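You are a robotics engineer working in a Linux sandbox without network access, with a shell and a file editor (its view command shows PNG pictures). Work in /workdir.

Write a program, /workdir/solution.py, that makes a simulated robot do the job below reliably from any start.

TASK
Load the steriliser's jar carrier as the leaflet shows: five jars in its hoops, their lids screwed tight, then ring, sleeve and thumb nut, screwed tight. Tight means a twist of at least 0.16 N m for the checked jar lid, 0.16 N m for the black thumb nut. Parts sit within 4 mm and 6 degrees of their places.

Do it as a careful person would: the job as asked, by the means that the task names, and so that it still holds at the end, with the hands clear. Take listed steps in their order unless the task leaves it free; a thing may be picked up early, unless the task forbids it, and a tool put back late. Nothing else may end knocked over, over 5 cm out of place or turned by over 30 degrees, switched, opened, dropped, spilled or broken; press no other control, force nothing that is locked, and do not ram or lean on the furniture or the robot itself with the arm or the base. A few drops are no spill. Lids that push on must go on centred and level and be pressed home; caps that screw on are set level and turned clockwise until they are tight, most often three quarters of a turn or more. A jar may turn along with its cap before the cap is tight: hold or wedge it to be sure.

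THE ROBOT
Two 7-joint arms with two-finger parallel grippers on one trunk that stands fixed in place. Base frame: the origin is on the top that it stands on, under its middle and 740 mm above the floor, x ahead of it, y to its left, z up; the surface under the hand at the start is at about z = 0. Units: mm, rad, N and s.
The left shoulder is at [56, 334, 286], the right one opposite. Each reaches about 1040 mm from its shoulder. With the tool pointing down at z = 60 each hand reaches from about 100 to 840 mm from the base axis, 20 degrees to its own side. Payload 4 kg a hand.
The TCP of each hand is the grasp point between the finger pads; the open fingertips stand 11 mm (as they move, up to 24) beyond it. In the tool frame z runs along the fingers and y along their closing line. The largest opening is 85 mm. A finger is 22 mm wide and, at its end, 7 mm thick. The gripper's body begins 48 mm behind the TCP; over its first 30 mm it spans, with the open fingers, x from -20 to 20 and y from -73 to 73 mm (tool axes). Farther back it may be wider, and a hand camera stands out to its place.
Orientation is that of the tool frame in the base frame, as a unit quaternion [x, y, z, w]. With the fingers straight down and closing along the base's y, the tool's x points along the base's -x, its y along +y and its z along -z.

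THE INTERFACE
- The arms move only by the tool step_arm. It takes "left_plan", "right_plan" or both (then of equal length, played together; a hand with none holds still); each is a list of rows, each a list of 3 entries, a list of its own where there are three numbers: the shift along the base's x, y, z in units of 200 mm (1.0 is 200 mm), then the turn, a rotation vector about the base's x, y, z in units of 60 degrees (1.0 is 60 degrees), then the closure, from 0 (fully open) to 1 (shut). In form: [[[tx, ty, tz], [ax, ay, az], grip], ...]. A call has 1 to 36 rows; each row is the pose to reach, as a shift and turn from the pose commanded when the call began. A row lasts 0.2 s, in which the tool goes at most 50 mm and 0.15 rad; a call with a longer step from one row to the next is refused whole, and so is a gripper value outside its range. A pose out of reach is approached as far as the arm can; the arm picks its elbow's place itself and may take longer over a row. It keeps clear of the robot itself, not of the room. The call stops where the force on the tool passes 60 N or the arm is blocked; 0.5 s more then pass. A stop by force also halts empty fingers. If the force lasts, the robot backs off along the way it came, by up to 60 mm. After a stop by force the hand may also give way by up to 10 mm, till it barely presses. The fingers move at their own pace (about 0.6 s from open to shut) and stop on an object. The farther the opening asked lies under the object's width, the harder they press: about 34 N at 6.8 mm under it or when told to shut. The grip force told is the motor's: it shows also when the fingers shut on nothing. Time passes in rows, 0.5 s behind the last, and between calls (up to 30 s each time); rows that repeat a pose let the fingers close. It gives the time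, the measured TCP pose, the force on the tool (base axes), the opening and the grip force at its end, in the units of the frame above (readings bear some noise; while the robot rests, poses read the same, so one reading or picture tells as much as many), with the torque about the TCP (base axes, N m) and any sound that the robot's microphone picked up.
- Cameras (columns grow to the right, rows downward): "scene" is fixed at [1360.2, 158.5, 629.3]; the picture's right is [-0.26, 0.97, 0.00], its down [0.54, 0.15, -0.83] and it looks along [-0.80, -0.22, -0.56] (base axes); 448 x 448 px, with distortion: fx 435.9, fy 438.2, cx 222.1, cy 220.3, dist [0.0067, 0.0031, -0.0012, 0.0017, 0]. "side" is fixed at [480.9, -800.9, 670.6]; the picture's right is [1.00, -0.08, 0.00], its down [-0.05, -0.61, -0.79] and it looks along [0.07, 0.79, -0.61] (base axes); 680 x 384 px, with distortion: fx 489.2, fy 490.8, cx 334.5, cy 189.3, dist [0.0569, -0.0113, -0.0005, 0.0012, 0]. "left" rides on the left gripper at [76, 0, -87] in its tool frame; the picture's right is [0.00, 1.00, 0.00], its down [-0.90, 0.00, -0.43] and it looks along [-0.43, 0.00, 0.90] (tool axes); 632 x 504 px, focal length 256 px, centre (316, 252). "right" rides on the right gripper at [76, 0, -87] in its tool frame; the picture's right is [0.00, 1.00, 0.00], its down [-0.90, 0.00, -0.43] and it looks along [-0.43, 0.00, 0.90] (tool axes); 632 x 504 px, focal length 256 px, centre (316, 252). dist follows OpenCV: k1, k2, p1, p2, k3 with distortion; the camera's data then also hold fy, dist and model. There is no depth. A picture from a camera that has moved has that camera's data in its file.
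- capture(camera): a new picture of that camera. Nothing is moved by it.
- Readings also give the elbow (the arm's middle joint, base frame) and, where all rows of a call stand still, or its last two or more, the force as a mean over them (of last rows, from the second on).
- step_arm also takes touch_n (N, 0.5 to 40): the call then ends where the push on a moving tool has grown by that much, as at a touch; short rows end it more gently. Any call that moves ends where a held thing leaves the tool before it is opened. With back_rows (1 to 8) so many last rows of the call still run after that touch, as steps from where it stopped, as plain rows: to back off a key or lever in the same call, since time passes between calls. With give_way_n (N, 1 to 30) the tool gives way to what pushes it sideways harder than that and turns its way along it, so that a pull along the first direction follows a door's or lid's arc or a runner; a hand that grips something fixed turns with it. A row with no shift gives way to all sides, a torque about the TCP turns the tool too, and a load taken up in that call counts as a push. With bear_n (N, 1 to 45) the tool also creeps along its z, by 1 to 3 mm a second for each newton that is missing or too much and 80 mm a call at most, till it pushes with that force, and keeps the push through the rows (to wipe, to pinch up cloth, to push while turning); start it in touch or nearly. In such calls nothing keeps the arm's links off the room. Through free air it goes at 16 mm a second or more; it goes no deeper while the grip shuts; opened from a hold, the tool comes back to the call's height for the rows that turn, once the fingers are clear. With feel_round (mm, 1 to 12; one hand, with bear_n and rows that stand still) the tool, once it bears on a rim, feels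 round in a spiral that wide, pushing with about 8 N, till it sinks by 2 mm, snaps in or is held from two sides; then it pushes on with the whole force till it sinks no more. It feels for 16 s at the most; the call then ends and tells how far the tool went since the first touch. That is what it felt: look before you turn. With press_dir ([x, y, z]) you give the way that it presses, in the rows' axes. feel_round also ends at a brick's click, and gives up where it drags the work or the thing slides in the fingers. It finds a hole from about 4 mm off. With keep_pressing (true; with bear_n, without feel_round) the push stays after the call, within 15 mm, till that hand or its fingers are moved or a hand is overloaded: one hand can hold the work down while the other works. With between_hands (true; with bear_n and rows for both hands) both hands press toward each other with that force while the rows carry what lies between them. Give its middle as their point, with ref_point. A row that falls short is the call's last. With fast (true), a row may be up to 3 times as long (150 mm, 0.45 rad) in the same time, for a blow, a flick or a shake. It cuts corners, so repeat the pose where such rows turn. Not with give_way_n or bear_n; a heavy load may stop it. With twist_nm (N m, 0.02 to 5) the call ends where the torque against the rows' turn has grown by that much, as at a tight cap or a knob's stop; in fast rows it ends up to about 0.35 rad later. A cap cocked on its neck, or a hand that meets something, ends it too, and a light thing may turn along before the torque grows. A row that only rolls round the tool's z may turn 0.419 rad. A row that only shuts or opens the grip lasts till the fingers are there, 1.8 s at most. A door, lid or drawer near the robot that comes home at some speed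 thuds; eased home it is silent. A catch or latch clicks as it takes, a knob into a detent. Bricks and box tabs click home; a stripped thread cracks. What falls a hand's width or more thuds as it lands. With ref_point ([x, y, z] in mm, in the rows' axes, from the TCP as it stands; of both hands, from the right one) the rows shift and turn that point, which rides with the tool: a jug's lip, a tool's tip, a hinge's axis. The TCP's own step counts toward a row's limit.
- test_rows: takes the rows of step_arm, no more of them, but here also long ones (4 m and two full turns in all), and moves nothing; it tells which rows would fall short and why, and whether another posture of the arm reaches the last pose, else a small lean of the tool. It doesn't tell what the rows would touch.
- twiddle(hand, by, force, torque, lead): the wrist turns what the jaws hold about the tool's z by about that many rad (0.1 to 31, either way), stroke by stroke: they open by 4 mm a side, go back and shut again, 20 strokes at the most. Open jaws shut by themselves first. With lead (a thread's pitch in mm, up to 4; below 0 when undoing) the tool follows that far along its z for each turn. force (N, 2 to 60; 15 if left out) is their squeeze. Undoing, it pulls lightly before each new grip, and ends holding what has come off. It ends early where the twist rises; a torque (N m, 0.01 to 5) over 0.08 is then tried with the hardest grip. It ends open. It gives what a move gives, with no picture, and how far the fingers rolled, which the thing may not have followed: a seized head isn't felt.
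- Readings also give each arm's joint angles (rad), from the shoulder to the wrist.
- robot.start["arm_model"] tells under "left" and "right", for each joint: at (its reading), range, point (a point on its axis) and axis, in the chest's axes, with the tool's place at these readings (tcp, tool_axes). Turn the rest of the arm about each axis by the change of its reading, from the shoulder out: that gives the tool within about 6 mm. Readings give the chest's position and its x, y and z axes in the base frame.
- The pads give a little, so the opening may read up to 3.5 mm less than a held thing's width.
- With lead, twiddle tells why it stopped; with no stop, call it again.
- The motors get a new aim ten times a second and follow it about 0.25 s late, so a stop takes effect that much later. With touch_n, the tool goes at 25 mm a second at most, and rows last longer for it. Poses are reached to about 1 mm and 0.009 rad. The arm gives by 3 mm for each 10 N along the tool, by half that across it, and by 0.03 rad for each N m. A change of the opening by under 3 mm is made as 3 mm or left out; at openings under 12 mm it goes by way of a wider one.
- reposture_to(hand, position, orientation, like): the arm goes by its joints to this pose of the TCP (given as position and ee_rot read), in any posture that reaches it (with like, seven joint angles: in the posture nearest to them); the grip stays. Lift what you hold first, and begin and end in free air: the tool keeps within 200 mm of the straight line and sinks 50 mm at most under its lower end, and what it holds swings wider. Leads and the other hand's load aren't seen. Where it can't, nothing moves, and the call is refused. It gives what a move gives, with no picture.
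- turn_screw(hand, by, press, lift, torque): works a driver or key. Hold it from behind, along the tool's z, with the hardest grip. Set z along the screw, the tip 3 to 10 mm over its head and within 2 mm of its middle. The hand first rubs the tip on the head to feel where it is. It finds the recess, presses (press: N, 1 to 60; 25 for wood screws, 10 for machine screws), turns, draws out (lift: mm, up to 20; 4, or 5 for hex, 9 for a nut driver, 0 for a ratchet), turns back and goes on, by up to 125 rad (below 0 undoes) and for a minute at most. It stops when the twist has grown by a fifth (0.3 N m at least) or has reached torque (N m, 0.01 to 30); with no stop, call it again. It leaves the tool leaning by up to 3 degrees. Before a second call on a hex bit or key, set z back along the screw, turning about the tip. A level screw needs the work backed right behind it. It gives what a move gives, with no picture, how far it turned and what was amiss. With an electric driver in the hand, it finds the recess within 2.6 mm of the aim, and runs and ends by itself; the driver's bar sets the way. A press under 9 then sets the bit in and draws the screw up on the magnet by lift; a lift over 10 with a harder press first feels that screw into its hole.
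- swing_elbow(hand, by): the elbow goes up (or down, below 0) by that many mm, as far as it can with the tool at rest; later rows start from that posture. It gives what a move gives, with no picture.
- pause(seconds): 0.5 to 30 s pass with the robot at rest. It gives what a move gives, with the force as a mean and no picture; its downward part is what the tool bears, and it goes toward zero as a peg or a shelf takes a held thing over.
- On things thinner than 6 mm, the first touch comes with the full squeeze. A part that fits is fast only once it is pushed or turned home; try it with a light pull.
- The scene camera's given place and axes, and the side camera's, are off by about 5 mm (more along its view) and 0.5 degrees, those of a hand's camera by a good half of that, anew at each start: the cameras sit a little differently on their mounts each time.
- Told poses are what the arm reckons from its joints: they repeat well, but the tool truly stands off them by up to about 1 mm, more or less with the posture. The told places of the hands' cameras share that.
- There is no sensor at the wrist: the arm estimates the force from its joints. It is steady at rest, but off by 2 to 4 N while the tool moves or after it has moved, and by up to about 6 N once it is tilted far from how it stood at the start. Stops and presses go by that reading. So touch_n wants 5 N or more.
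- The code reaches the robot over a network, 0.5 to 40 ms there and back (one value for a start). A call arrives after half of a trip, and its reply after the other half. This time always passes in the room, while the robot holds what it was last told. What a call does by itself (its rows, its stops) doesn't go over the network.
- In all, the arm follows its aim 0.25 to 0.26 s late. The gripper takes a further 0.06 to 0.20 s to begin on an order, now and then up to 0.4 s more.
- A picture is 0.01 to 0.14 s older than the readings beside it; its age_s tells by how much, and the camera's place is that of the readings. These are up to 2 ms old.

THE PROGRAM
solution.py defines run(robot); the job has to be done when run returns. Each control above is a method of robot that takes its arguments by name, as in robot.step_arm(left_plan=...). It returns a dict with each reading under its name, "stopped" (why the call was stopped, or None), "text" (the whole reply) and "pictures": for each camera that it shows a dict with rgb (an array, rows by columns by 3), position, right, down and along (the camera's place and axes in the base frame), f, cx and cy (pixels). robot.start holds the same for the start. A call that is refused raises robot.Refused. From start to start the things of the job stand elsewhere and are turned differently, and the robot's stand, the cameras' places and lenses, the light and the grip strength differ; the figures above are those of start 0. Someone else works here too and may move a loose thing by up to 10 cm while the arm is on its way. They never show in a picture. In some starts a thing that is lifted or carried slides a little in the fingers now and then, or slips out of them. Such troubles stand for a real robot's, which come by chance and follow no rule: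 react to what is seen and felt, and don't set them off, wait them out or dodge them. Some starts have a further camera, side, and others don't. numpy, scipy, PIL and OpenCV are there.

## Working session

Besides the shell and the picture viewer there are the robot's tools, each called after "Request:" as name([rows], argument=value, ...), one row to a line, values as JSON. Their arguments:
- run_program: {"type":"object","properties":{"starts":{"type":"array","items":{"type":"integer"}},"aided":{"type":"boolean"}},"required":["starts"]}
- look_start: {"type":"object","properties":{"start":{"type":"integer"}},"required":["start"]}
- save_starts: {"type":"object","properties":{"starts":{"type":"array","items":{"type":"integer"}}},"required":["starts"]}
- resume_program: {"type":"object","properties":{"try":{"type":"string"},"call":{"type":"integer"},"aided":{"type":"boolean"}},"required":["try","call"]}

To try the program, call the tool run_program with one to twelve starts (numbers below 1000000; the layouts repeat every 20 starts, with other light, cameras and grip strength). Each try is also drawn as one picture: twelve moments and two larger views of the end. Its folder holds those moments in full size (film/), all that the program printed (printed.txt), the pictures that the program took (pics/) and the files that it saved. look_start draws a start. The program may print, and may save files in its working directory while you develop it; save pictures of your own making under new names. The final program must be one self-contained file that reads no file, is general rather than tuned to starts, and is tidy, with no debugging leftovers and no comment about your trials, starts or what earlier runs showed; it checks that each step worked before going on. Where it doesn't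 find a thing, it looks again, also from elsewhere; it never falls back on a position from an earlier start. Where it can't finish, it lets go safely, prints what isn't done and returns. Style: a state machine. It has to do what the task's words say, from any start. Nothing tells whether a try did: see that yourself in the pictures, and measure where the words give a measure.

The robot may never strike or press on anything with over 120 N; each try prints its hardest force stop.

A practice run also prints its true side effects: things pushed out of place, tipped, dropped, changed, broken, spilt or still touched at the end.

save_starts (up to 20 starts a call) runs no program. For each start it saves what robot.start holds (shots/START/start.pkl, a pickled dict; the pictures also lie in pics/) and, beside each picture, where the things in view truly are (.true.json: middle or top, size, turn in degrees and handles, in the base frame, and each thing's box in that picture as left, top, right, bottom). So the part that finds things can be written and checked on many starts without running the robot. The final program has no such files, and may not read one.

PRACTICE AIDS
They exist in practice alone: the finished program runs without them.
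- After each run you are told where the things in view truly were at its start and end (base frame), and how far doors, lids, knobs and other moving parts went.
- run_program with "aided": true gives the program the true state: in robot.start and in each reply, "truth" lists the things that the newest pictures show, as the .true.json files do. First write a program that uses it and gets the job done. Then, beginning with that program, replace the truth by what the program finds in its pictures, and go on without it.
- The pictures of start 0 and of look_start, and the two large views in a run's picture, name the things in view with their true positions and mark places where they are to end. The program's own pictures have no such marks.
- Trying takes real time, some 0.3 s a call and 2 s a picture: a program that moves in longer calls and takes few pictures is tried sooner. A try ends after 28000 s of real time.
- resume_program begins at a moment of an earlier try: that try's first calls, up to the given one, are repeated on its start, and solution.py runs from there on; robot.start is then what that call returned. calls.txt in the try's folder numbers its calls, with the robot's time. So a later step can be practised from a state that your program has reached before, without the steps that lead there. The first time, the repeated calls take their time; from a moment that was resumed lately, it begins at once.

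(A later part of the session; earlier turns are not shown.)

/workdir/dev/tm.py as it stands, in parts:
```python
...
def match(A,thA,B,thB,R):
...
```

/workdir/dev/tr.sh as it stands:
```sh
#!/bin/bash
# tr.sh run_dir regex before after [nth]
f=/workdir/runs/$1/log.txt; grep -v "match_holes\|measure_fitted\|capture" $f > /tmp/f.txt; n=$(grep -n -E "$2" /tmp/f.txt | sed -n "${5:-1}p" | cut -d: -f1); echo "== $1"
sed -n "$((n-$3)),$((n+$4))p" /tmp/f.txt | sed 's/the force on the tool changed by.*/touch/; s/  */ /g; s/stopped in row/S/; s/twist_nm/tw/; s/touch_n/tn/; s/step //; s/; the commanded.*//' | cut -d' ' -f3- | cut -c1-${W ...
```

```bash
cd /workdir; python3 dev/rel.py $(cd runs; ls -d 033_*) 2>&1 | awk '/^033/{printf "\n%s ", $1; next}{printf "%s ", $NF}'; echo; cat dev/rel.py | head -50; W=200 dev/tr.sh 033_start119 "is no longer" 14 6; 
```

```text
033_start112 -215(z78) -216(z78) -216(z78) -216(z78) -217(z78) 
033_start113 -216(z78) -215(z78) -213(z78) -215(z78) -213(z78) 
033_start114 -217(z78) -215(z78) -216(z78) -213(z78) -216(z78) 
033_start115 -216(z78) -215(z78) -216(z78) -217(z78) -216(z78) 
033_start116 -216(z78) -216(z78) -216(z78) -215(z78) -215(z78) 
033_start117 -215(z78) -220(z78) -216(z78) -215(z78) -216(z78) 
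033_start118 -216(z78) -216(z78) -216(z78) -215(z78) -215(z78) 
033_start119 -81(z78) -215(z78) -217(z78) -213(z78) -215(z78) 
033_start120 -219(z78) -221(z78) -211(z78) -217(z78) -215(z78) 
033_start121 -214(z78) -216(z78) -215(z78) -215(z78) -216(z78) 
033_start128 -216(z78) -216(z78) -215(z78) -215(z78) -214(z78) 
033_start130 -214(z78) -216(z78) -216(z78) -215(z78) -216(z78) 
import json,sys,math
for d in sys.argv[1:]:
    R=json.load(open('runs/%s/rec.json'%d)); print(d); first={}
    hist={}
    for r in R:
        J=[t for t in r['truth'] if t['k']=='jar' and t['foot_top_z'][0]>17 and t['foot_top_z'][0]<23]
        for l in [t for t in r['truth'] if t['k']=='lid' and t['foot_top_z'][0]>70]:
            if not J: continue
            j=min(J,key=lambda j:math.dist(j['centre'][:2],l['centre'][:2]))
            if math.dist(j['centre'][:2],l['centre'][:2])>8: continue
            key=next((k for k in hist if math.dist(k,j['centre'][:2])<15),tuple(j['centre'][:2]))
            rel=l['yaw']-j['yaw']; first.setdefault(key,rel); v=(rel-first[key]+10)%360-370; v=0 if v<-355 else v
            h=hist.setdefault(key,[]); e='%d(z%d)'%(v,l['foot_top_z'][0])
            if not h or abs(h[-1][0]-v)>1.5: h.append((v,e))
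    for k,h in hist.items(): print('  ',k,*[e for _,e in h])
== 033_start119
STATE survey 
#4 repo l t16 [300.2 499.8 409.5] yaw -34 tilt 0.1 Fz -1.0 Tz -0.1 w 85.2 0.2 
#5 repo r t18 [437.3 -298.3 445.0] yaw -36 tilt 28.1 Fz -3.1 Tz -0.04 w 85.2 0.0 
#6 repo r t25 [430.4 -330.4 319.8] yaw -180 tilt 7.8 Fz 1.2 Tz 0.04 w 85.2 0.0 
#8 repo r t34 [590.1 -260.6 320.1] yaw 40 tilt 9.9 Fz 0.3 Tz 0.05 w 85.2 0.1 
#10 repo r t36 [469.9 -90.1 319.6] yaw 100 tilt 0.2 Fz 0.5 Tz 0.0 w 85.2 0.0 
#12 repo r t41 [299.7 -499.6 410.0] yaw 35 tilt 0.1 Fz 0.1 Tz 0.01 w 85.2 0.0 
#13 repo l t48 [430.1 259.8 320.5] yaw 170 tilt 8.0 Fz -1.4 Tz 0.01 w 85.2 0.1 
#15 repo l t56 [620.2 260.0 319.6] yaw -40 tilt 12.0 Fz 0.2 Tz -0.01 w 85.2 0.1 
#17 repo l t61 [549.9 102.5 378.5] yaw -111 tilt 23.0 Fz -1.3 Tz 0.07 w 85.2 0.0 
#18 repo l t64 [560.4 90.4 320.0] yaw -90 tilt 0.3 Fz -1.8 Tz 0.05 w 85.2 0.0 
#20 repo l t78 [441.1 -18.3 215.0] yaw 20 tilt 0.1 Fz -0.4 Tz -0.01 w 85.2 0.0 
#22 repo l t84 [452.3 -5.1 215.4] yaw 140 tilt 0.3 Fz -2.3 Tz -0.05 w 85.2 0.0 
#24 repo l t91 [469.1 37.5 215.2] yaw -100 tilt 0.3 Fz -1.2 Tz 0.1 w 85.2 0.0 
TROUBLE survey the carrier is no longer where it was 
STATE recover 
STATE survey 
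#26 repo l t92 [423.1 20.3 240.4] yaw -100 tilt 0.2 Fz -1.0 Tz 0.03 w 85.2 0.1 
#28 l t93 [506.3 5.4 239.9] yaw -100 tilt 0.2 Fz -1.0 Tz -0.03 w 85.2 0.0 
#30 repo l t100 [429.3 283.1 320.1] yaw -177 tilt 7.8 Fz -1.2 Tz 0.02 w 85.2 0.0 
#32 repo l t107 [611.6 264.3 319.6] yaw -45 tilt 11.9 Fz -1.3 Tz 0.03 w 85.2 0.0 
```

```bash
cd /workdir; W=220 dev/tr.sh 033_start114 "TROUBLE" 14 6; echo ------; W=220 dev/tr.sh 033_start112 "TROUBLE" 12 3
```

```text
== 033_start114
#496 l t797 [527.1 -14.8 102.6] yaw -61 tilt 0.3 Fz -0.9 Tz 0.21 w 60.4 0.1 tw=2 TW 0.19 -0.03 
#497 l t798 [524.4 -17.4 101.7] yaw -31 tilt 0.2 Fz -2.0 Tz 0.05 w 60.4 0.0 tw=0.5 TW 0.03 -0.02 
#498 l t800 [525.2 -16.8 103.1] yaw -31 tilt 0.1 Fz 1.3 Tz -0.08 w 51.6 29.8 tw=2 TW -0.09 0.02 
#499 l t801 [525.2 -16.3 103.0] yaw -34 tilt 0.3 Fz 0.2 Tz 0.03 w 52.0 29.9 tw=0.5 TW 0.02 0.16 S 3 (left hand): the torque grew by the amount asked
#500 l t802 [525.1 -16.3 102.8] yaw -33 tilt 0.4 Fz -0.3 Tz 0.22 w 60.4 0.0 tw=2 TW 0.21 0.20 
#501 l t803 [524.9 -16.0 203.0] yaw -33 tilt 0.4 Fz -0.1 Tz 0.1 w 60.4 0.1 tw=2 TW 0.09 0.18 
#502 r t804 [540.7 -33.3 66.2] yaw -50 tilt 75.8 Fz 0.2 Tz 0.17 w 62.8 0.1 tw=2 TW 0.19 0.09 
#503 r t805 [573.3 -69.9 77.6] yaw -50 tilt 75.8 Fz 0.1 Tz 0.07 w 62.8 0.1 tw=2 TW 0.12 0.10 
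STATE choose 
STATE hold_jar 
#504 repo l t811 [300.2 499.9 410.4] yaw -34 tilt 0.2 Fz -0.4 Tz 0.12 w 60.4 0.1 DQ 0.18 
#505 r t812 [573.1 -69.6 77.7] yaw -50 tilt 75.8 Fz 0.6 Tz 0.04 w 62.8 0.1 tw=2 
#506 repo r t816 [548.5 -90.1 253.2] yaw -143 tilt 68.2 Fz -1.5 Tz 0.14 w 62.8 0.1 
REFUSED reposture_to reposture_to was refused: it found no way there; nothing moved
TROUBLE hold_jar reposture_to was refused: it found no way there; nothing moved 
STATE recover 
STATE survey 
#508 repo r t819 [532.8 -87.2 204.4] yaw -121 tilt 33.7 Fz -0.2 Tz -0.07 w 62.8 0.0 
#509 repo r t821 [575.9 -106.4 240.4] yaw -100 tilt 0.2 Fz -0.6 Tz -0.17 w 62.8 0.0 
#511 r t822 [493.7 -92.2 239.5] yaw -100 tilt 0.1 Fz 0.5 Tz -0.14 w 62.8 0.1 
#513 repo r t826 [438.3 -378.6 320.3] yaw 174 tilt 8.0 Fz -0.2 Tz -0.06 w 62.8 0.1 
------
== 033_start112
STATE carry 
#612 l t972 [483.2 -129.3 229.8] yaw 45 tilt 0.2 Fz -0.2 Tz 0.0 w 20.0 22.9 
STATE insert 
measure_held sleeve at (483.5, -129.1, 203.4), tilted 0 deg v0.70 d[0.0 0.0 0.0] err[-1.5 -0.1 -0.6] tilt0
#614 l t973 [483.1 -129.1 229.6] yaw 45 tilt 0.2 Fz -0.3 Tz -0.06 w 20.0 23.0 
#615 l t977 [483.2 -129.6 156.3] yaw 45 tilt 0.3 Fz 0.5 Tz -0.01 w 20.0 22.8 tn=6 S 17 (left hand): touch
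#616 l t978 [483.2 -129.6 156.2] yaw 45 tilt 0.3 Fz -0.3 Tz -0.02 w 31.3 0.1 tw=2 
#617 l t980 [483.2 -129.2 214.2] yaw 45 tilt 0.3 Fz -1.9 Tz 0.09 w 31.3 0.0 tw=2 
STATE inspect 
#618 repo l t982 [446.2 -97.4 239.5] yaw 80 tilt 0.3 Fz -1.5 Tz -0.01 w 31.3 0.0 
#619 repo l t984 [445.8 -96.9 214.5] yaw 80 tilt 0.1 Fz -0.2 Tz -0.06 w 31.3 0.0 
#621 l t984 [528.9 -111.5 214.4] yaw 80 tilt 0.1 Fz -0.3 Tz -0.03 w 31.3 0.1 
TROUBLE inspect the carrier is no longer where it was 
STATE recover 
STATE survey 
#623 repo l t987 [553.4 -69.0 239.6] yaw 120 tilt 0.3 Fz -1.2 Tz 0.04 w 31.3 0.0 
```

```bash
cd /workdir; grep -n -B12 -A40 "TROUBLE inspect" runs/033_start112/log.txt | cut -c1-170 | grep -v "repo\|step" | head -70; ls runs/033_start112/pics | tail -12
```

```text
1097- 1747 STATE inspect 
1100- 1751    #620 capture 108
1102- 1753    #622 capture 109
1103- 1753   match_holes s9.7 d[-0.2 -0.1] -0.4 err[-1.8 1.2 0.0] tilt0 spin-0.3
1104- 1753   match_holes s10.2 d[0.0 -2.2] -0.1 err[-1.6 -0.9 0.0] tilt0 spin-0.0
1105- 1753   measure_fitted ring0 z86.2 v0.25 d[1.2 -1.0 -2.7] err[-1.1 -1.5 -1.8] tilt0 spin-0.3
1106: 1753 TROUBLE inspect the carrier is no longer where it was 
1107- 1753 STATE recover 
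1108- 1753 STATE survey 
1110- 1756    #624 capture 110
1112- 1757    #626 capture 111
1114- 1761    #628 capture 112
1116- 1767    #630 capture 113
1118- 1770    #632 capture 114
1121- 1779    #635 capture 115
1123- 1785    #637 capture 116
1125- 1788    #639 capture 117
1126- 1789   measure_fitted ringNone z90.0 v0.21 d[1.1 -0.8 1.1] err[-1.1 -1.3 2.0] tilt0 spin1.4
1127- 1789   measure_fitted ringNone z86.6 v0.08 d[1.1 -0.0 -2.3] err[22.9 -0.6 -1.4] tilt0 spin34.0
1128- 1789   match_holes s8.7 d[0.8 -0.0] -0.2 err[-0.8 1.3 0.0] tilt0 spin-0.1
1129- 1789   match_holes s11.6 d[0.0 -0.6] 0.0 err[-1.6 0.7 0.0] tilt0 spin0.1
1130- 1789   match_holes s8.7 d[-1.3 0.2] -0.2 err[-2.9 1.5 0.0] tilt0 spin-0.1
1131- 1789   match_holes s6.4 d[-1.1 -1.0] -0.9 err[-2.7 0.3 0.0] tilt0 spin-0.8
1132- 1789   match_holes s7.3 d[0.2 -0.7] -0.2 err[-1.4 0.6 0.0] tilt0 spin-0.1
1133- 1789   match_holes s13.9 d[1.1 -0.5] 0.4 err[-0.5 0.7 0.0] tilt0 spin0.5
1134- 1789   match_holes s15.6 d[2.3 -1.4] -0.3 err[0.7 -0.1 0.0] tilt0 spin-0.2
1135- 1789   match_holes s13.0 d[1.7 -1.4] -0.3 err[0.1 -0.1 0.0] tilt0 spin-0.2
1136- 1789   match_holes s8.7 d[0.8 -0.0] -0.2 err[-0.8 1.3 0.0] tilt0 spin-0.1
1137- 1789   match_holes s11.6 d[0.0 -0.6] 0.0 err[-1.6 0.7 0.0] tilt0 spin0.1
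1138- 1789   match_holes s8.7 d[-1.3 0.2] -0.2 err[-2.9 1.5 0.0] tilt0 spin-0.1
1139- 1789   match_holes s6.4 d[-1.1 -1.0] -0.9 err[-2.7 0.3 0.0] tilt0 spin-0.8
1140- 1789   match_holes s7.3 d[0.2 -0.7] -0.2 err[-1.4 0.6 0.0] tilt0 spin-0.1
1141- 1789   match_holes s13.9 d[1.1 -0.5] 0.4 err[-0.5 0.7 0.0] tilt0 spin0.5
1142- 1789   match_holes s15.6 d[2.3 -1.4] -0.3 err[0.7 -0.1 0.0] tilt0 spin-0.2
1143- 1789   match_holes s13.0 d[1.7 -1.4] -0.3 err[0.1 -0.1 0.0] tilt0 spin-0.2
1144- 1789   match_holes s8.9 d[-1.5 0.1] -1.3 err[-1.7 0.8 0.0] tilt0 spin-0.1
1145- 1789   match_holes s11.3 d[-1.5 -0.0] -1.2 err[-1.6 0.6 0.0] tilt0 spin0.0
1146- 1789   match_holes s10.1 d[-2.7 0.4] -1.3 err[-2.8 1.0 0.0] tilt0 spin0.0
709_left.json
709_left.png
712_left.json
712_left.png
721_left.json
721_left.png
723_left.json
723_left.png
741_left.json
741_left.png
743_left.json
743_left.png
```

```bash
cd /workdir; python3 - <<'E'
import os,re
from PIL import Image
fs=sorted((f for f in os.listdir('runs/033_start112/pics') if f.endswith('.png') and re.match(r'\d+_(left|right)',f)),key=lambda f:int(f.split('_')[0]))
print(len(fs),fs[:6])
fs=[f for f in fs if not f.startswith('000')]
a,b=[Image.open('runs/033_start112/pics/'+fs[i]) for i in (108,109)]
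im=Image.new('RGB',(1264,504)); im.paste(a,(0,0)); im.paste(b,(632,0)); im.save('v/t.png')
E
grep -h "measure_fitted ring0" runs/03[03]_*/log.txt | awk '{print $5}' | sort | uniq -c | head -40
```

```text
132 ['000_left.png', '000_right.png', '008_right.png', '011_right.png', '013_right.png', '018_left.png']
      1 v0.00
      1 v0.07
      2 v0.08
      2 v0.10
      1 v0.11
      1 v0.12
      1 v0.24
      1 v0.25
      1 v0.26
      8 v0.30
      2 v0.32
      2 v0.36
      2 v0.37
      5 v0.38
      4 v0.39
     10 v0.40
      6 v0.41
      5 v0.42
     10 v0.43
      2 v0.44
     11 v0.45
      9 v0.46
      9 v0.47
     13 v0.48
     12 v0.49
      7 v0.50
      8 v0.51
     17 v0.52
     13 v0.53
      5 v0.54
     10 v0.55
      9 v0.56
     13 v0.57
     11 v0.58
      9 v0.59
      5 v0.60
     12 v0.61
      3 v0.62
      4 v0.63
      4 v0.64
```

View /workdir/v/t.png

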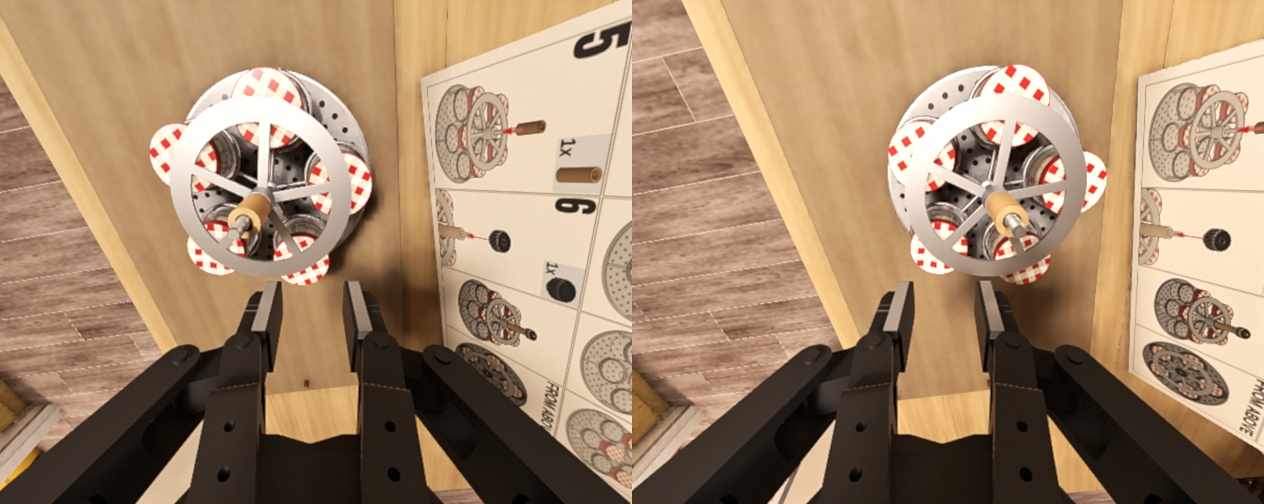

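```bash
cd /workdir; for d in runs/02[789]_* runs/03[03]_*; do echo -n "${d#runs/} : "; awk '/STATE/{st=$3} /match_holes/{h=h" "$3} /capture/{h=""} /measure_fitted ring0/{ if (h!="") {printf "[%s%s %s] ", substr(st,1,4), h, $5; h=""} }' $d/log.txt | cut -c1-230; echo; done | grep -v "^$" | awk '{ if ($0 ~ /v0\.[0-3]/) print }' | cut -c1-260
```

```text
027_start68 : [insp s9.9 s12.8 s9.9 s12.8 v0.56] [insp s10.1 s12.3 s10.1 s12.3 v0.52] [inse s7.8 v0.59] [insp s8.0 s9.4 v0.63] [insp s8.0 s9.4 v0.63] [inse s6.9 v0.49] [insp s9.8 s12.4 s9.8 s12.4 v0.32] 
027_start69 : [surv s14.0 s18.5 s14.0 s18.5 v0.07] [insp s12.5 s13.4 s12.5 s13.4 v0.47] [inse s10.3 v0.49] [insp s11.6 s12.8 s11.6 s12.8 v0.49] [inse s10.4 v0.42] [insp s11.0 s9.9 v0.43] [insp s11.0 s9.9 v0.43] 
027_start73 : [insp s8.3 s8.4 v0.48] [insp s8.3 s8.4 v0.48] [inse s8.7 v0.40] [insp s8.0 s9.6 v0.38] [insp s8.0 s9.6 v0.38] [inse s9.4 v0.34] [insp s5.7 s8.2 v0.45] [insp s5.7 s8.2 v0.45] 
027_start77 : [insp s10.0 s5.9 v0.42] [insp s10.0 s5.9 v0.42] [inse s7.0 v0.45] [insp s6.4 s8.3 v0.50] [insp s6.4 s8.3 v0.50] [inse s5.1 v0.37] [insp s11.8 s9.3 s11.8 s9.3 v0.30] 
028_start63 : [insp s9.8 s11.1 s9.8 s11.1 v0.50] [inse s9.9 v0.36] [insp s8.3 s9.1 v0.44] [insp s8.3 s9.1 v0.44] [inse s7.4 v0.52] [insp s8.8 s9.0 v0.48] [insp s8.8 s9.0 v0.48] 
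028_start64 : [surv s17.9 s18.9 s17.9 s18.9 v0.10] [insp s10.3 s6.9 v0.62] [insp s10.3 s6.9 v0.62] [inse s7.0 v0.75] [insp s10.3 s7.1 v0.56] [insp s10.3 s7.1 v0.56] [inse s8.6 v0.55] [insp s10.3 s9.4 v0.50] [insp s10.3 s9.4 v0.50] 
028_start67 : [insp s8.8 s8.4 v0.48] [insp s8.8 s8.4 v0.48] [surv s4.8 s4.9 s1.2 s7.2 s3.2 s7.6 s8.5 s8.4 s4.8 s4.9 s1.2 s7.2 s3.2 s7.6 s8.5 s8.4 v0.34] [surv s1.1 s1.2 s1.5 s2.2 s2.5 s3.1 s2.0 s2.6 s1.1 s1.2 s1.5 s2.2 s2.5 s3.1 s2.0 s2.6 v0.14
029_start82 : [insp s7.2 s9.4 v0.54] [insp s7.2 s9.4 v0.54] [inse s6.3 v0.56] [insp s5.6 s9.1 v0.44] [insp s5.6 s9.1 v0.44] [inse s6.1 v0.39] [insp s8.5 s8.3 v0.43] [insp s8.5 s8.3 v0.43] 
029_start87 : [insp s9.1 s10.4 v0.42] [insp s9.1 s10.4 v0.42] [inse s7.4 v0.47] [insp s8.6 s10.1 v0.43] [insp s8.6 s10.1 v0.43] [inse s8.1 v0.33] [insp s10.2 s8.9 v0.30] [insp s10.2 s8.9 v0.30] 
029_start89 : [insp s7.9 s9.0 v0.59] [insp s7.9 s9.0 v0.59] [inse s9.7 v0.31] [insp s8.3 s9.0 v0.43] [insp s8.3 s9.0 v0.43] [inse s8.8 v0.38] [insp s6.7 s8.2 v0.49] [insp s6.7 s8.2 v0.49] 
029_start91 : [insp s7.6 s9.4 v0.70] [insp s7.6 s9.4 v0.70] [inse s8.2 v0.68] [insp s7.0 s9.3 v0.63] [insp s7.0 s9.3 v0.63] [surv s4.2 s9.7 s4.7 s9.5 s9.5 s9.8 s4.2 s9.7 s4.7 s9.5 s9.5 s9.8 v0.35] [surv s3.1 s9.3 s4.0 s10.2 s9.6 s10.3 s3.1 s9.3
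030_start100 : [insp s10.9 s6.8 v0.55] [insp s10.9 s6.8 v0.55] [inse s8.9 v0.51] [insp s10.4 s9.8 v0.51] [insp s10.4 s9.8 v0.51] [inse s10.2 v0.26] [inse s14.0 s14.0 s14.2 s14.2 s1.9 s1.9 v0.08] [inse s14.2 s14.2 v0.39] [insp s9.3 s11.6 s9.3 s11
030_start105 : [insp s10.5 s12.4 s10.5 s12.4 v0.47] [insp s12.0 s10.3 s12.0 s10.3 v0.39] [inse s8.7 v0.24] [inse s14.5 s14.5 s14.6 s14.6 s2.1 s2.1 v0.00] [inse s14.6 s14.6 v0.36] [insp s9.4 s10.5 v0.43] [insp s9.4 s10.5 v0.43] [insp s10.6 s8.7 v
030_start106 : [insp s10.5 s11.1 s10.5 s11.1 v0.32] [inse s8.6 v0.50] [insp s7.6 s10.5 v0.49] [insp s7.6 s10.5 v0.49] [inse s7.0 v0.36] [insp s10.8 s10.3 v0.30] [insp s10.8 s10.3 v0.30] 
033_start112 : [insp s4.7 s8.7 v0.51] [insp s4.7 s8.7 v0.51] [inse s9.9 v0.52] [insp s9.7 s10.2 v0.25] [surv s8.7 s11.6 s8.7 s6.4 s7.3 s13.9 s15.6 s13.0 s8.7 s11.6 s8.7 s6.4 s7.3 s13.9 s15.6 s13.0 s8.9 s11.3 s10.1 s6.6 s8.4 s14.2 s12.6 s12.6 s8.
033_start117 : [insp s9.8 s5.5 v0.55] [insp s9.8 s5.5 v0.55] [inse s7.0 v0.39] [insp s6.8 s8.9 v0.65] [insp s6.8 s8.9 v0.65] [inse s4.4 v0.49] [insp s7.1 s9.7 v0.40] [insp s7.1 s9.7 v0.40] 
033_start119 : [insp s9.4 s6.7 v0.65] [insp s9.4 s6.7 v0.65] [inse s6.5 v0.65] [insp s5.6 s7.9 v0.48] [insp s5.6 s7.9 v0.48] [inse s8.1 v0.58] [insp s12.9 s11.0 s12.9 s11.0 v0.38] 
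033_start121 : [insp s5.5 s9.8 v0.59] [insp s5.5 s9.8 v0.59] [inse s8.9 v0.42] [insp s8.7 s11.1 s8.7 s11.1 v0.37] [inse s8.2 v0.48] [insp s7.4 s8.4 v0.46] [insp s7.4 s8.4 v0.46] [insp s9.2 s9.9 v0.43] [insp s9.2 s9.9 v0.43] 
033_start128 : [surv s18.1 s13.4 s18.1 s13.4 v0.10] [insp s7.4 s10.2 v0.62] [insp s7.4 s10.2 v0.62] [inse s7.5 v0.67] [insp s7.5 s9.4 v0.53] [insp s7.5 s9.4 v0.53] [inse s6.0 v0.41] [insp s10.8 s12.3 s10.8 s12.3 v0.30] 
```

```bash
cd /workdir; for d in runs/02[3-9]_* runs/03[03]_*; do if grep -q "TROUBLE.*left the tool" $d/log.txt; then echo -n "${d#runs/}: "; awk '/STATE fetch/{k=$5} /   #[0-9]+ (step|repo)/{p=$6" "$7" "$8} /TROUBLE.*left the tool/{printf "%s %s %s | ", $3,k,p}' $d/log.txt; tail -1 $d/printed.txt | cut -c1-80; fi; done; ls runs | cut -c1-3 | uniq -c | tail -14
```

```text
026_start41: carry jar [558.4 -20.1 115.7] | TypeError: Object of type bool is not JSON serializable
026_start46: carry jar [496.1 -202.7 115.0] | TypeError: Object of type bool is not JSON serializable
026_start49: carry jar [498.0 -181.4 116.4] | TypeError: Object of type bool is not JSON serializable
027_start60: carry lid [771.3 202.1 44.4] | The carrier is loaded.
027_start69: carry ring [369.0 45.8 64.0] | The carrier is loaded.
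028_start64: carry ring [607.0 93.0 115.6] | The carrier is loaded.
028_start67: carry sleeve [654.8 236.1 62.3] | Not done: 1 sleeve not fitted, 1 nut not fitted
029_start80: carry jar [449.8 -142.7 115.2] | Not done: 1 jar not fitted, 5 lid not fitted, 1 ring not fitted, 1 sleeve not fi
030_start103: carry nut [768.8 185.6 48.5] | The carrier is loaded.
030_start107: carry jar [411.9 -199.6 77.2] | The carrier is loaded.
030_start111: carry jar [479.5 -124.8 118.4] | The carrier is loaded.
033_start128: carry ring [594.4 86.4 131.6] | The carrier is loaded.
      1 020
      2 021
      9 022
      9 023
      3 024
      2 025
     10 026
     10 027
     10 028
     12 029
     12 030
      1 031
      1 032
     12 033
```

```bash
cd /workdir; for d in 029_start80 028_start67 026_start41 026_start46 026_start49; do echo "== $d"; cut -c1-150 runs/$d/printed.txt | head -8; grep -A3 "left the tool" runs/$d/log.txt | cut -c1-170 | head -5; grep END runs/$d/log.txt; done; ls runs/029_start80 | head -5; cat dev/mock.py | head -60
```

```text
== 029_start80
carry: the right hand did not get where it was sent (stopped in row 7 (right hand): the held thing left the tool; the commanded pose is now the measur
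Not done: 1 jar not fitted, 5 lid not fitted, 1 ring not fitted, 1 sleeve not fitted, 1 nut not fitted
  307    #138 step r t241 [449.8 -142.7 115.2] yaw 146 tilt 0.2 Fz -0.8 Tz -0.12 w 47.2 5.7      stopped in row 7 (right hand): the held thing left the tool
  307 TROUBLE carry the right hand did not get where it was sent (stopped in row 7 (right hand): the held thing left the tool; the commanded pose is now the measured one)
  307 STATE recover 
  307 STATE survey 
  310    #139 repo r t243 [424.8 -101.2 239.7] yaw -180 tilt 0.1 Fz -4.1 Tz -0.17 w 47.2 5.7     
  619 END troubles 1
== 028_start67
screw_lid: the right hand did not get where it was sent (None)
carry: the left hand did not get where it was sent (stopped in row 6 (left hand): the held thing left the tool; the commanded pose is now the measured
Not done: 1 sleeve not fitted, 1 nut not fitted
 1641    #588 step l t980 [654.8 236.1 62.3] yaw 135 tilt 15.1 Fz -0.3 Tz -0.02 w 10.0 0.1      stopped in row 6 (left hand): the held thing left the tool
 1641 TROUBLE carry the left hand did not get where it was sent (stopped in row 6 (left hand): the held thing left the tool; the commanded pose is now the measured one) 
 1641 STATE recover 
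 1642    #589 step l t981 [645.0 245.6 110.6] yaw 135 tilt 15.1 Fz -1.2 Tz -0.08 w 12.8 0.0 twist_nm=2    
 1642 STATE survey 
 1818 END troubles 2
== 026_start41
carry: the right hand did not get where it was sent (stopped in row 6 (right hand): the held thing left the tool; the commanded pose is now the measur
Traceback (most recent call last):
  File "solution.py", line 2236, in run
    try: j.run()
== 026_start46
fetch: the jar is no longer where it was
carry: the right hand did not get where it was sent (stopped in row 7 (right hand): the held thing left the tool; the commanded pose is now the measur
Traceback (most recent call last):
  File "solution.py", line 2236, in run
  416    #106 step r t256 [496.1 -202.7 115.0] yaw 100 tilt 0.4 Fz 0.8 Tz 0.11 w 45.6 0.2      stopped in row 7 (right hand): the held thing left the tool
== 026_start49
carry: the right hand did not get where it was sent (stopped in row 7 (right hand): the held thing left the tool; the commanded pose is now the measur
Traceback (most recent call last):
  File "solution.py", line 2236, in run
    try: j.run()
calls.txt
film
film.png
log.txt
pics
exec(open('/workdir/dev/q1.py').read().replace("__name__=='__main__'","False"))
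class Mock:
    class Refused(Exception): pass
    def __init__(s,n):
        s.start=pickle.load(open('/workdir/shots/%d/start.pkl'%n,'rb')); s.w,_=make(n); s.t=0; s.n=0; s.warn=[]
    def rep(s,H,q,w=None,f=None,stopped=None,**k):
        p,R,_,_=H.chain.forward(q); d=H.side+'_'; s.n+=1
        r={d+'position':p[0],d+'ee_rot':Rotation.from_matrix(R[0]).as_quat(),d+'joint angles':np.array(q),'stopped':stopped}
        if w is not None: r[d+'gripper_width']=w; r[d+'gripper_force']=f
        r.update({d+a:b for a,b in k.items()}); return r
    def reposture_to(s,hand,position,orientation,like):
        H=s.job.rig.hands[hand=='right']; s.t+=1+3*np.abs(H.joints-like).max(); return s.rep(H,np.array(like))
    def pause(s,seconds): return {'stopped':None}
    def twiddle(s,hand,**k): H=s.job.rig.hands[hand=='right']; return s.rep(H,H.joints,47,0,'rose to the torque asked for')
    def step_arm(s,left_plan=None,right_plan=None,**k):
        H=s.job.rig.hands[left_plan is None]; rows=left_plan or right_plan; p0,R0=H.aim; q=H.joints; last=(p0,R0); st=None
        for sh,tu,g in rows:
            pose=(p0+200*np.array(sh),rot(np.array(tu)*np.pi/3)@R0); d=rotvec(pose[1]@last[1].T)
            assert norm(pose[0]-last[0])<=50 and (norm(d)<=0.15 or norm(d)<=.419 and norm(np.cross(d,R0[:,2]))<0.005),(pose,last); last=pose
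            q1,ok=H.chain.refine(q,*pose,15)
            if ok[0] and H.chain.slack(q1)[0]>0: q=q1[0]
            else: s.warn.append('REACH %s'%s.now); break
        s.t+=0.5+0.2*len(rows); w=85*(1-g); f=0
        if k.get('touch_n')==6: q=H.chain.refine(q,last[0]+UP*{'insert':9,'set_down':18}.get(s.now,6),last[1])[0][0]; st='force changed'
        for t in s.job.world.things:
            tip=last[0]+last[1][:,2]*16
            if w<t.grip_width and norm(np.cross(tip-t.centre,t.axis))<15 and abs((tip-t.centre)@t.axis)<t.height/2+3 and abs(w+8-t.grip_width)<3.5: w=t.grip_width; f=34
        if H.load is not None and w<H.load.grip_width: w=H.load.grip_width; f=34
        return s.rep(H,q,w,f,st,wrist_force=[0,0,0],torque=[0,0,0.5*(f>0 and H is s.job.hand)])
def _parts(world,views):
    if not world.things: world.things=M.w.things
def _furn(world,views): world.board,world.leaflet,world.pegs=M.w.board,M.w.leaflet,M.w.pegs
def _loc(world,views): world.carrier=M.w.carrier
find_parts,find_furniture,locate_carrier=_parts,_furn,_loc
track_carrier=read_carrier=lambda *a:None
carrier_shows=lambda *a:True
measure_fitted=lambda w,t,v:(t,1)
calibrate=lambda v,c:c
search_parts=lambda w,k,v,c,o,around,r:[Thing(k,M.job.thing.centre,M.job.thing.axis,M.job.thing.spin)]
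measure_held=lambda t,v,R:(t,1)
plain_in=lambda *a:True
spokes_turn=lambda r,s:r.spin
Hand.look=lambda self:types.SimpleNamespace(mount=self.mount,clear=None)
for _n in 'survey inspect choose fetch carry set_down insert screw_lid back_off hold_jar shift_carrier tighten_lid turn_ring screw_nut recover leave'.split():
    def _w(name,f):
        def g(self): M.now=name; M.seq.append(name[:2]+self.hand.side[0].upper()); return f(self)
        g.__name__=name; setattr(Job,name,g)
    _w(_n,getattr(Job,_n))
import collections,io,contextlib
if __name__=='__main__':
  for s in map(int,sys.argv[1:]):
    t0=time.time(); M=Mock(s%20); M.seq=[]; M.job=Job(M); out=io.StringIO()
    with contextlib.redirect_stdout(out): M.job.run()
    msgs=collections.Counter(l for l in out.getvalue().split('\n') if l and 'is loaded' not in l)
    print(s%20,'sim %.0f cpu %.0f tr %d'%(M.t,time.time()-t0,M.job.transfers),M.warn[:3] or '',dict(msgs) or '',flush=True)
```

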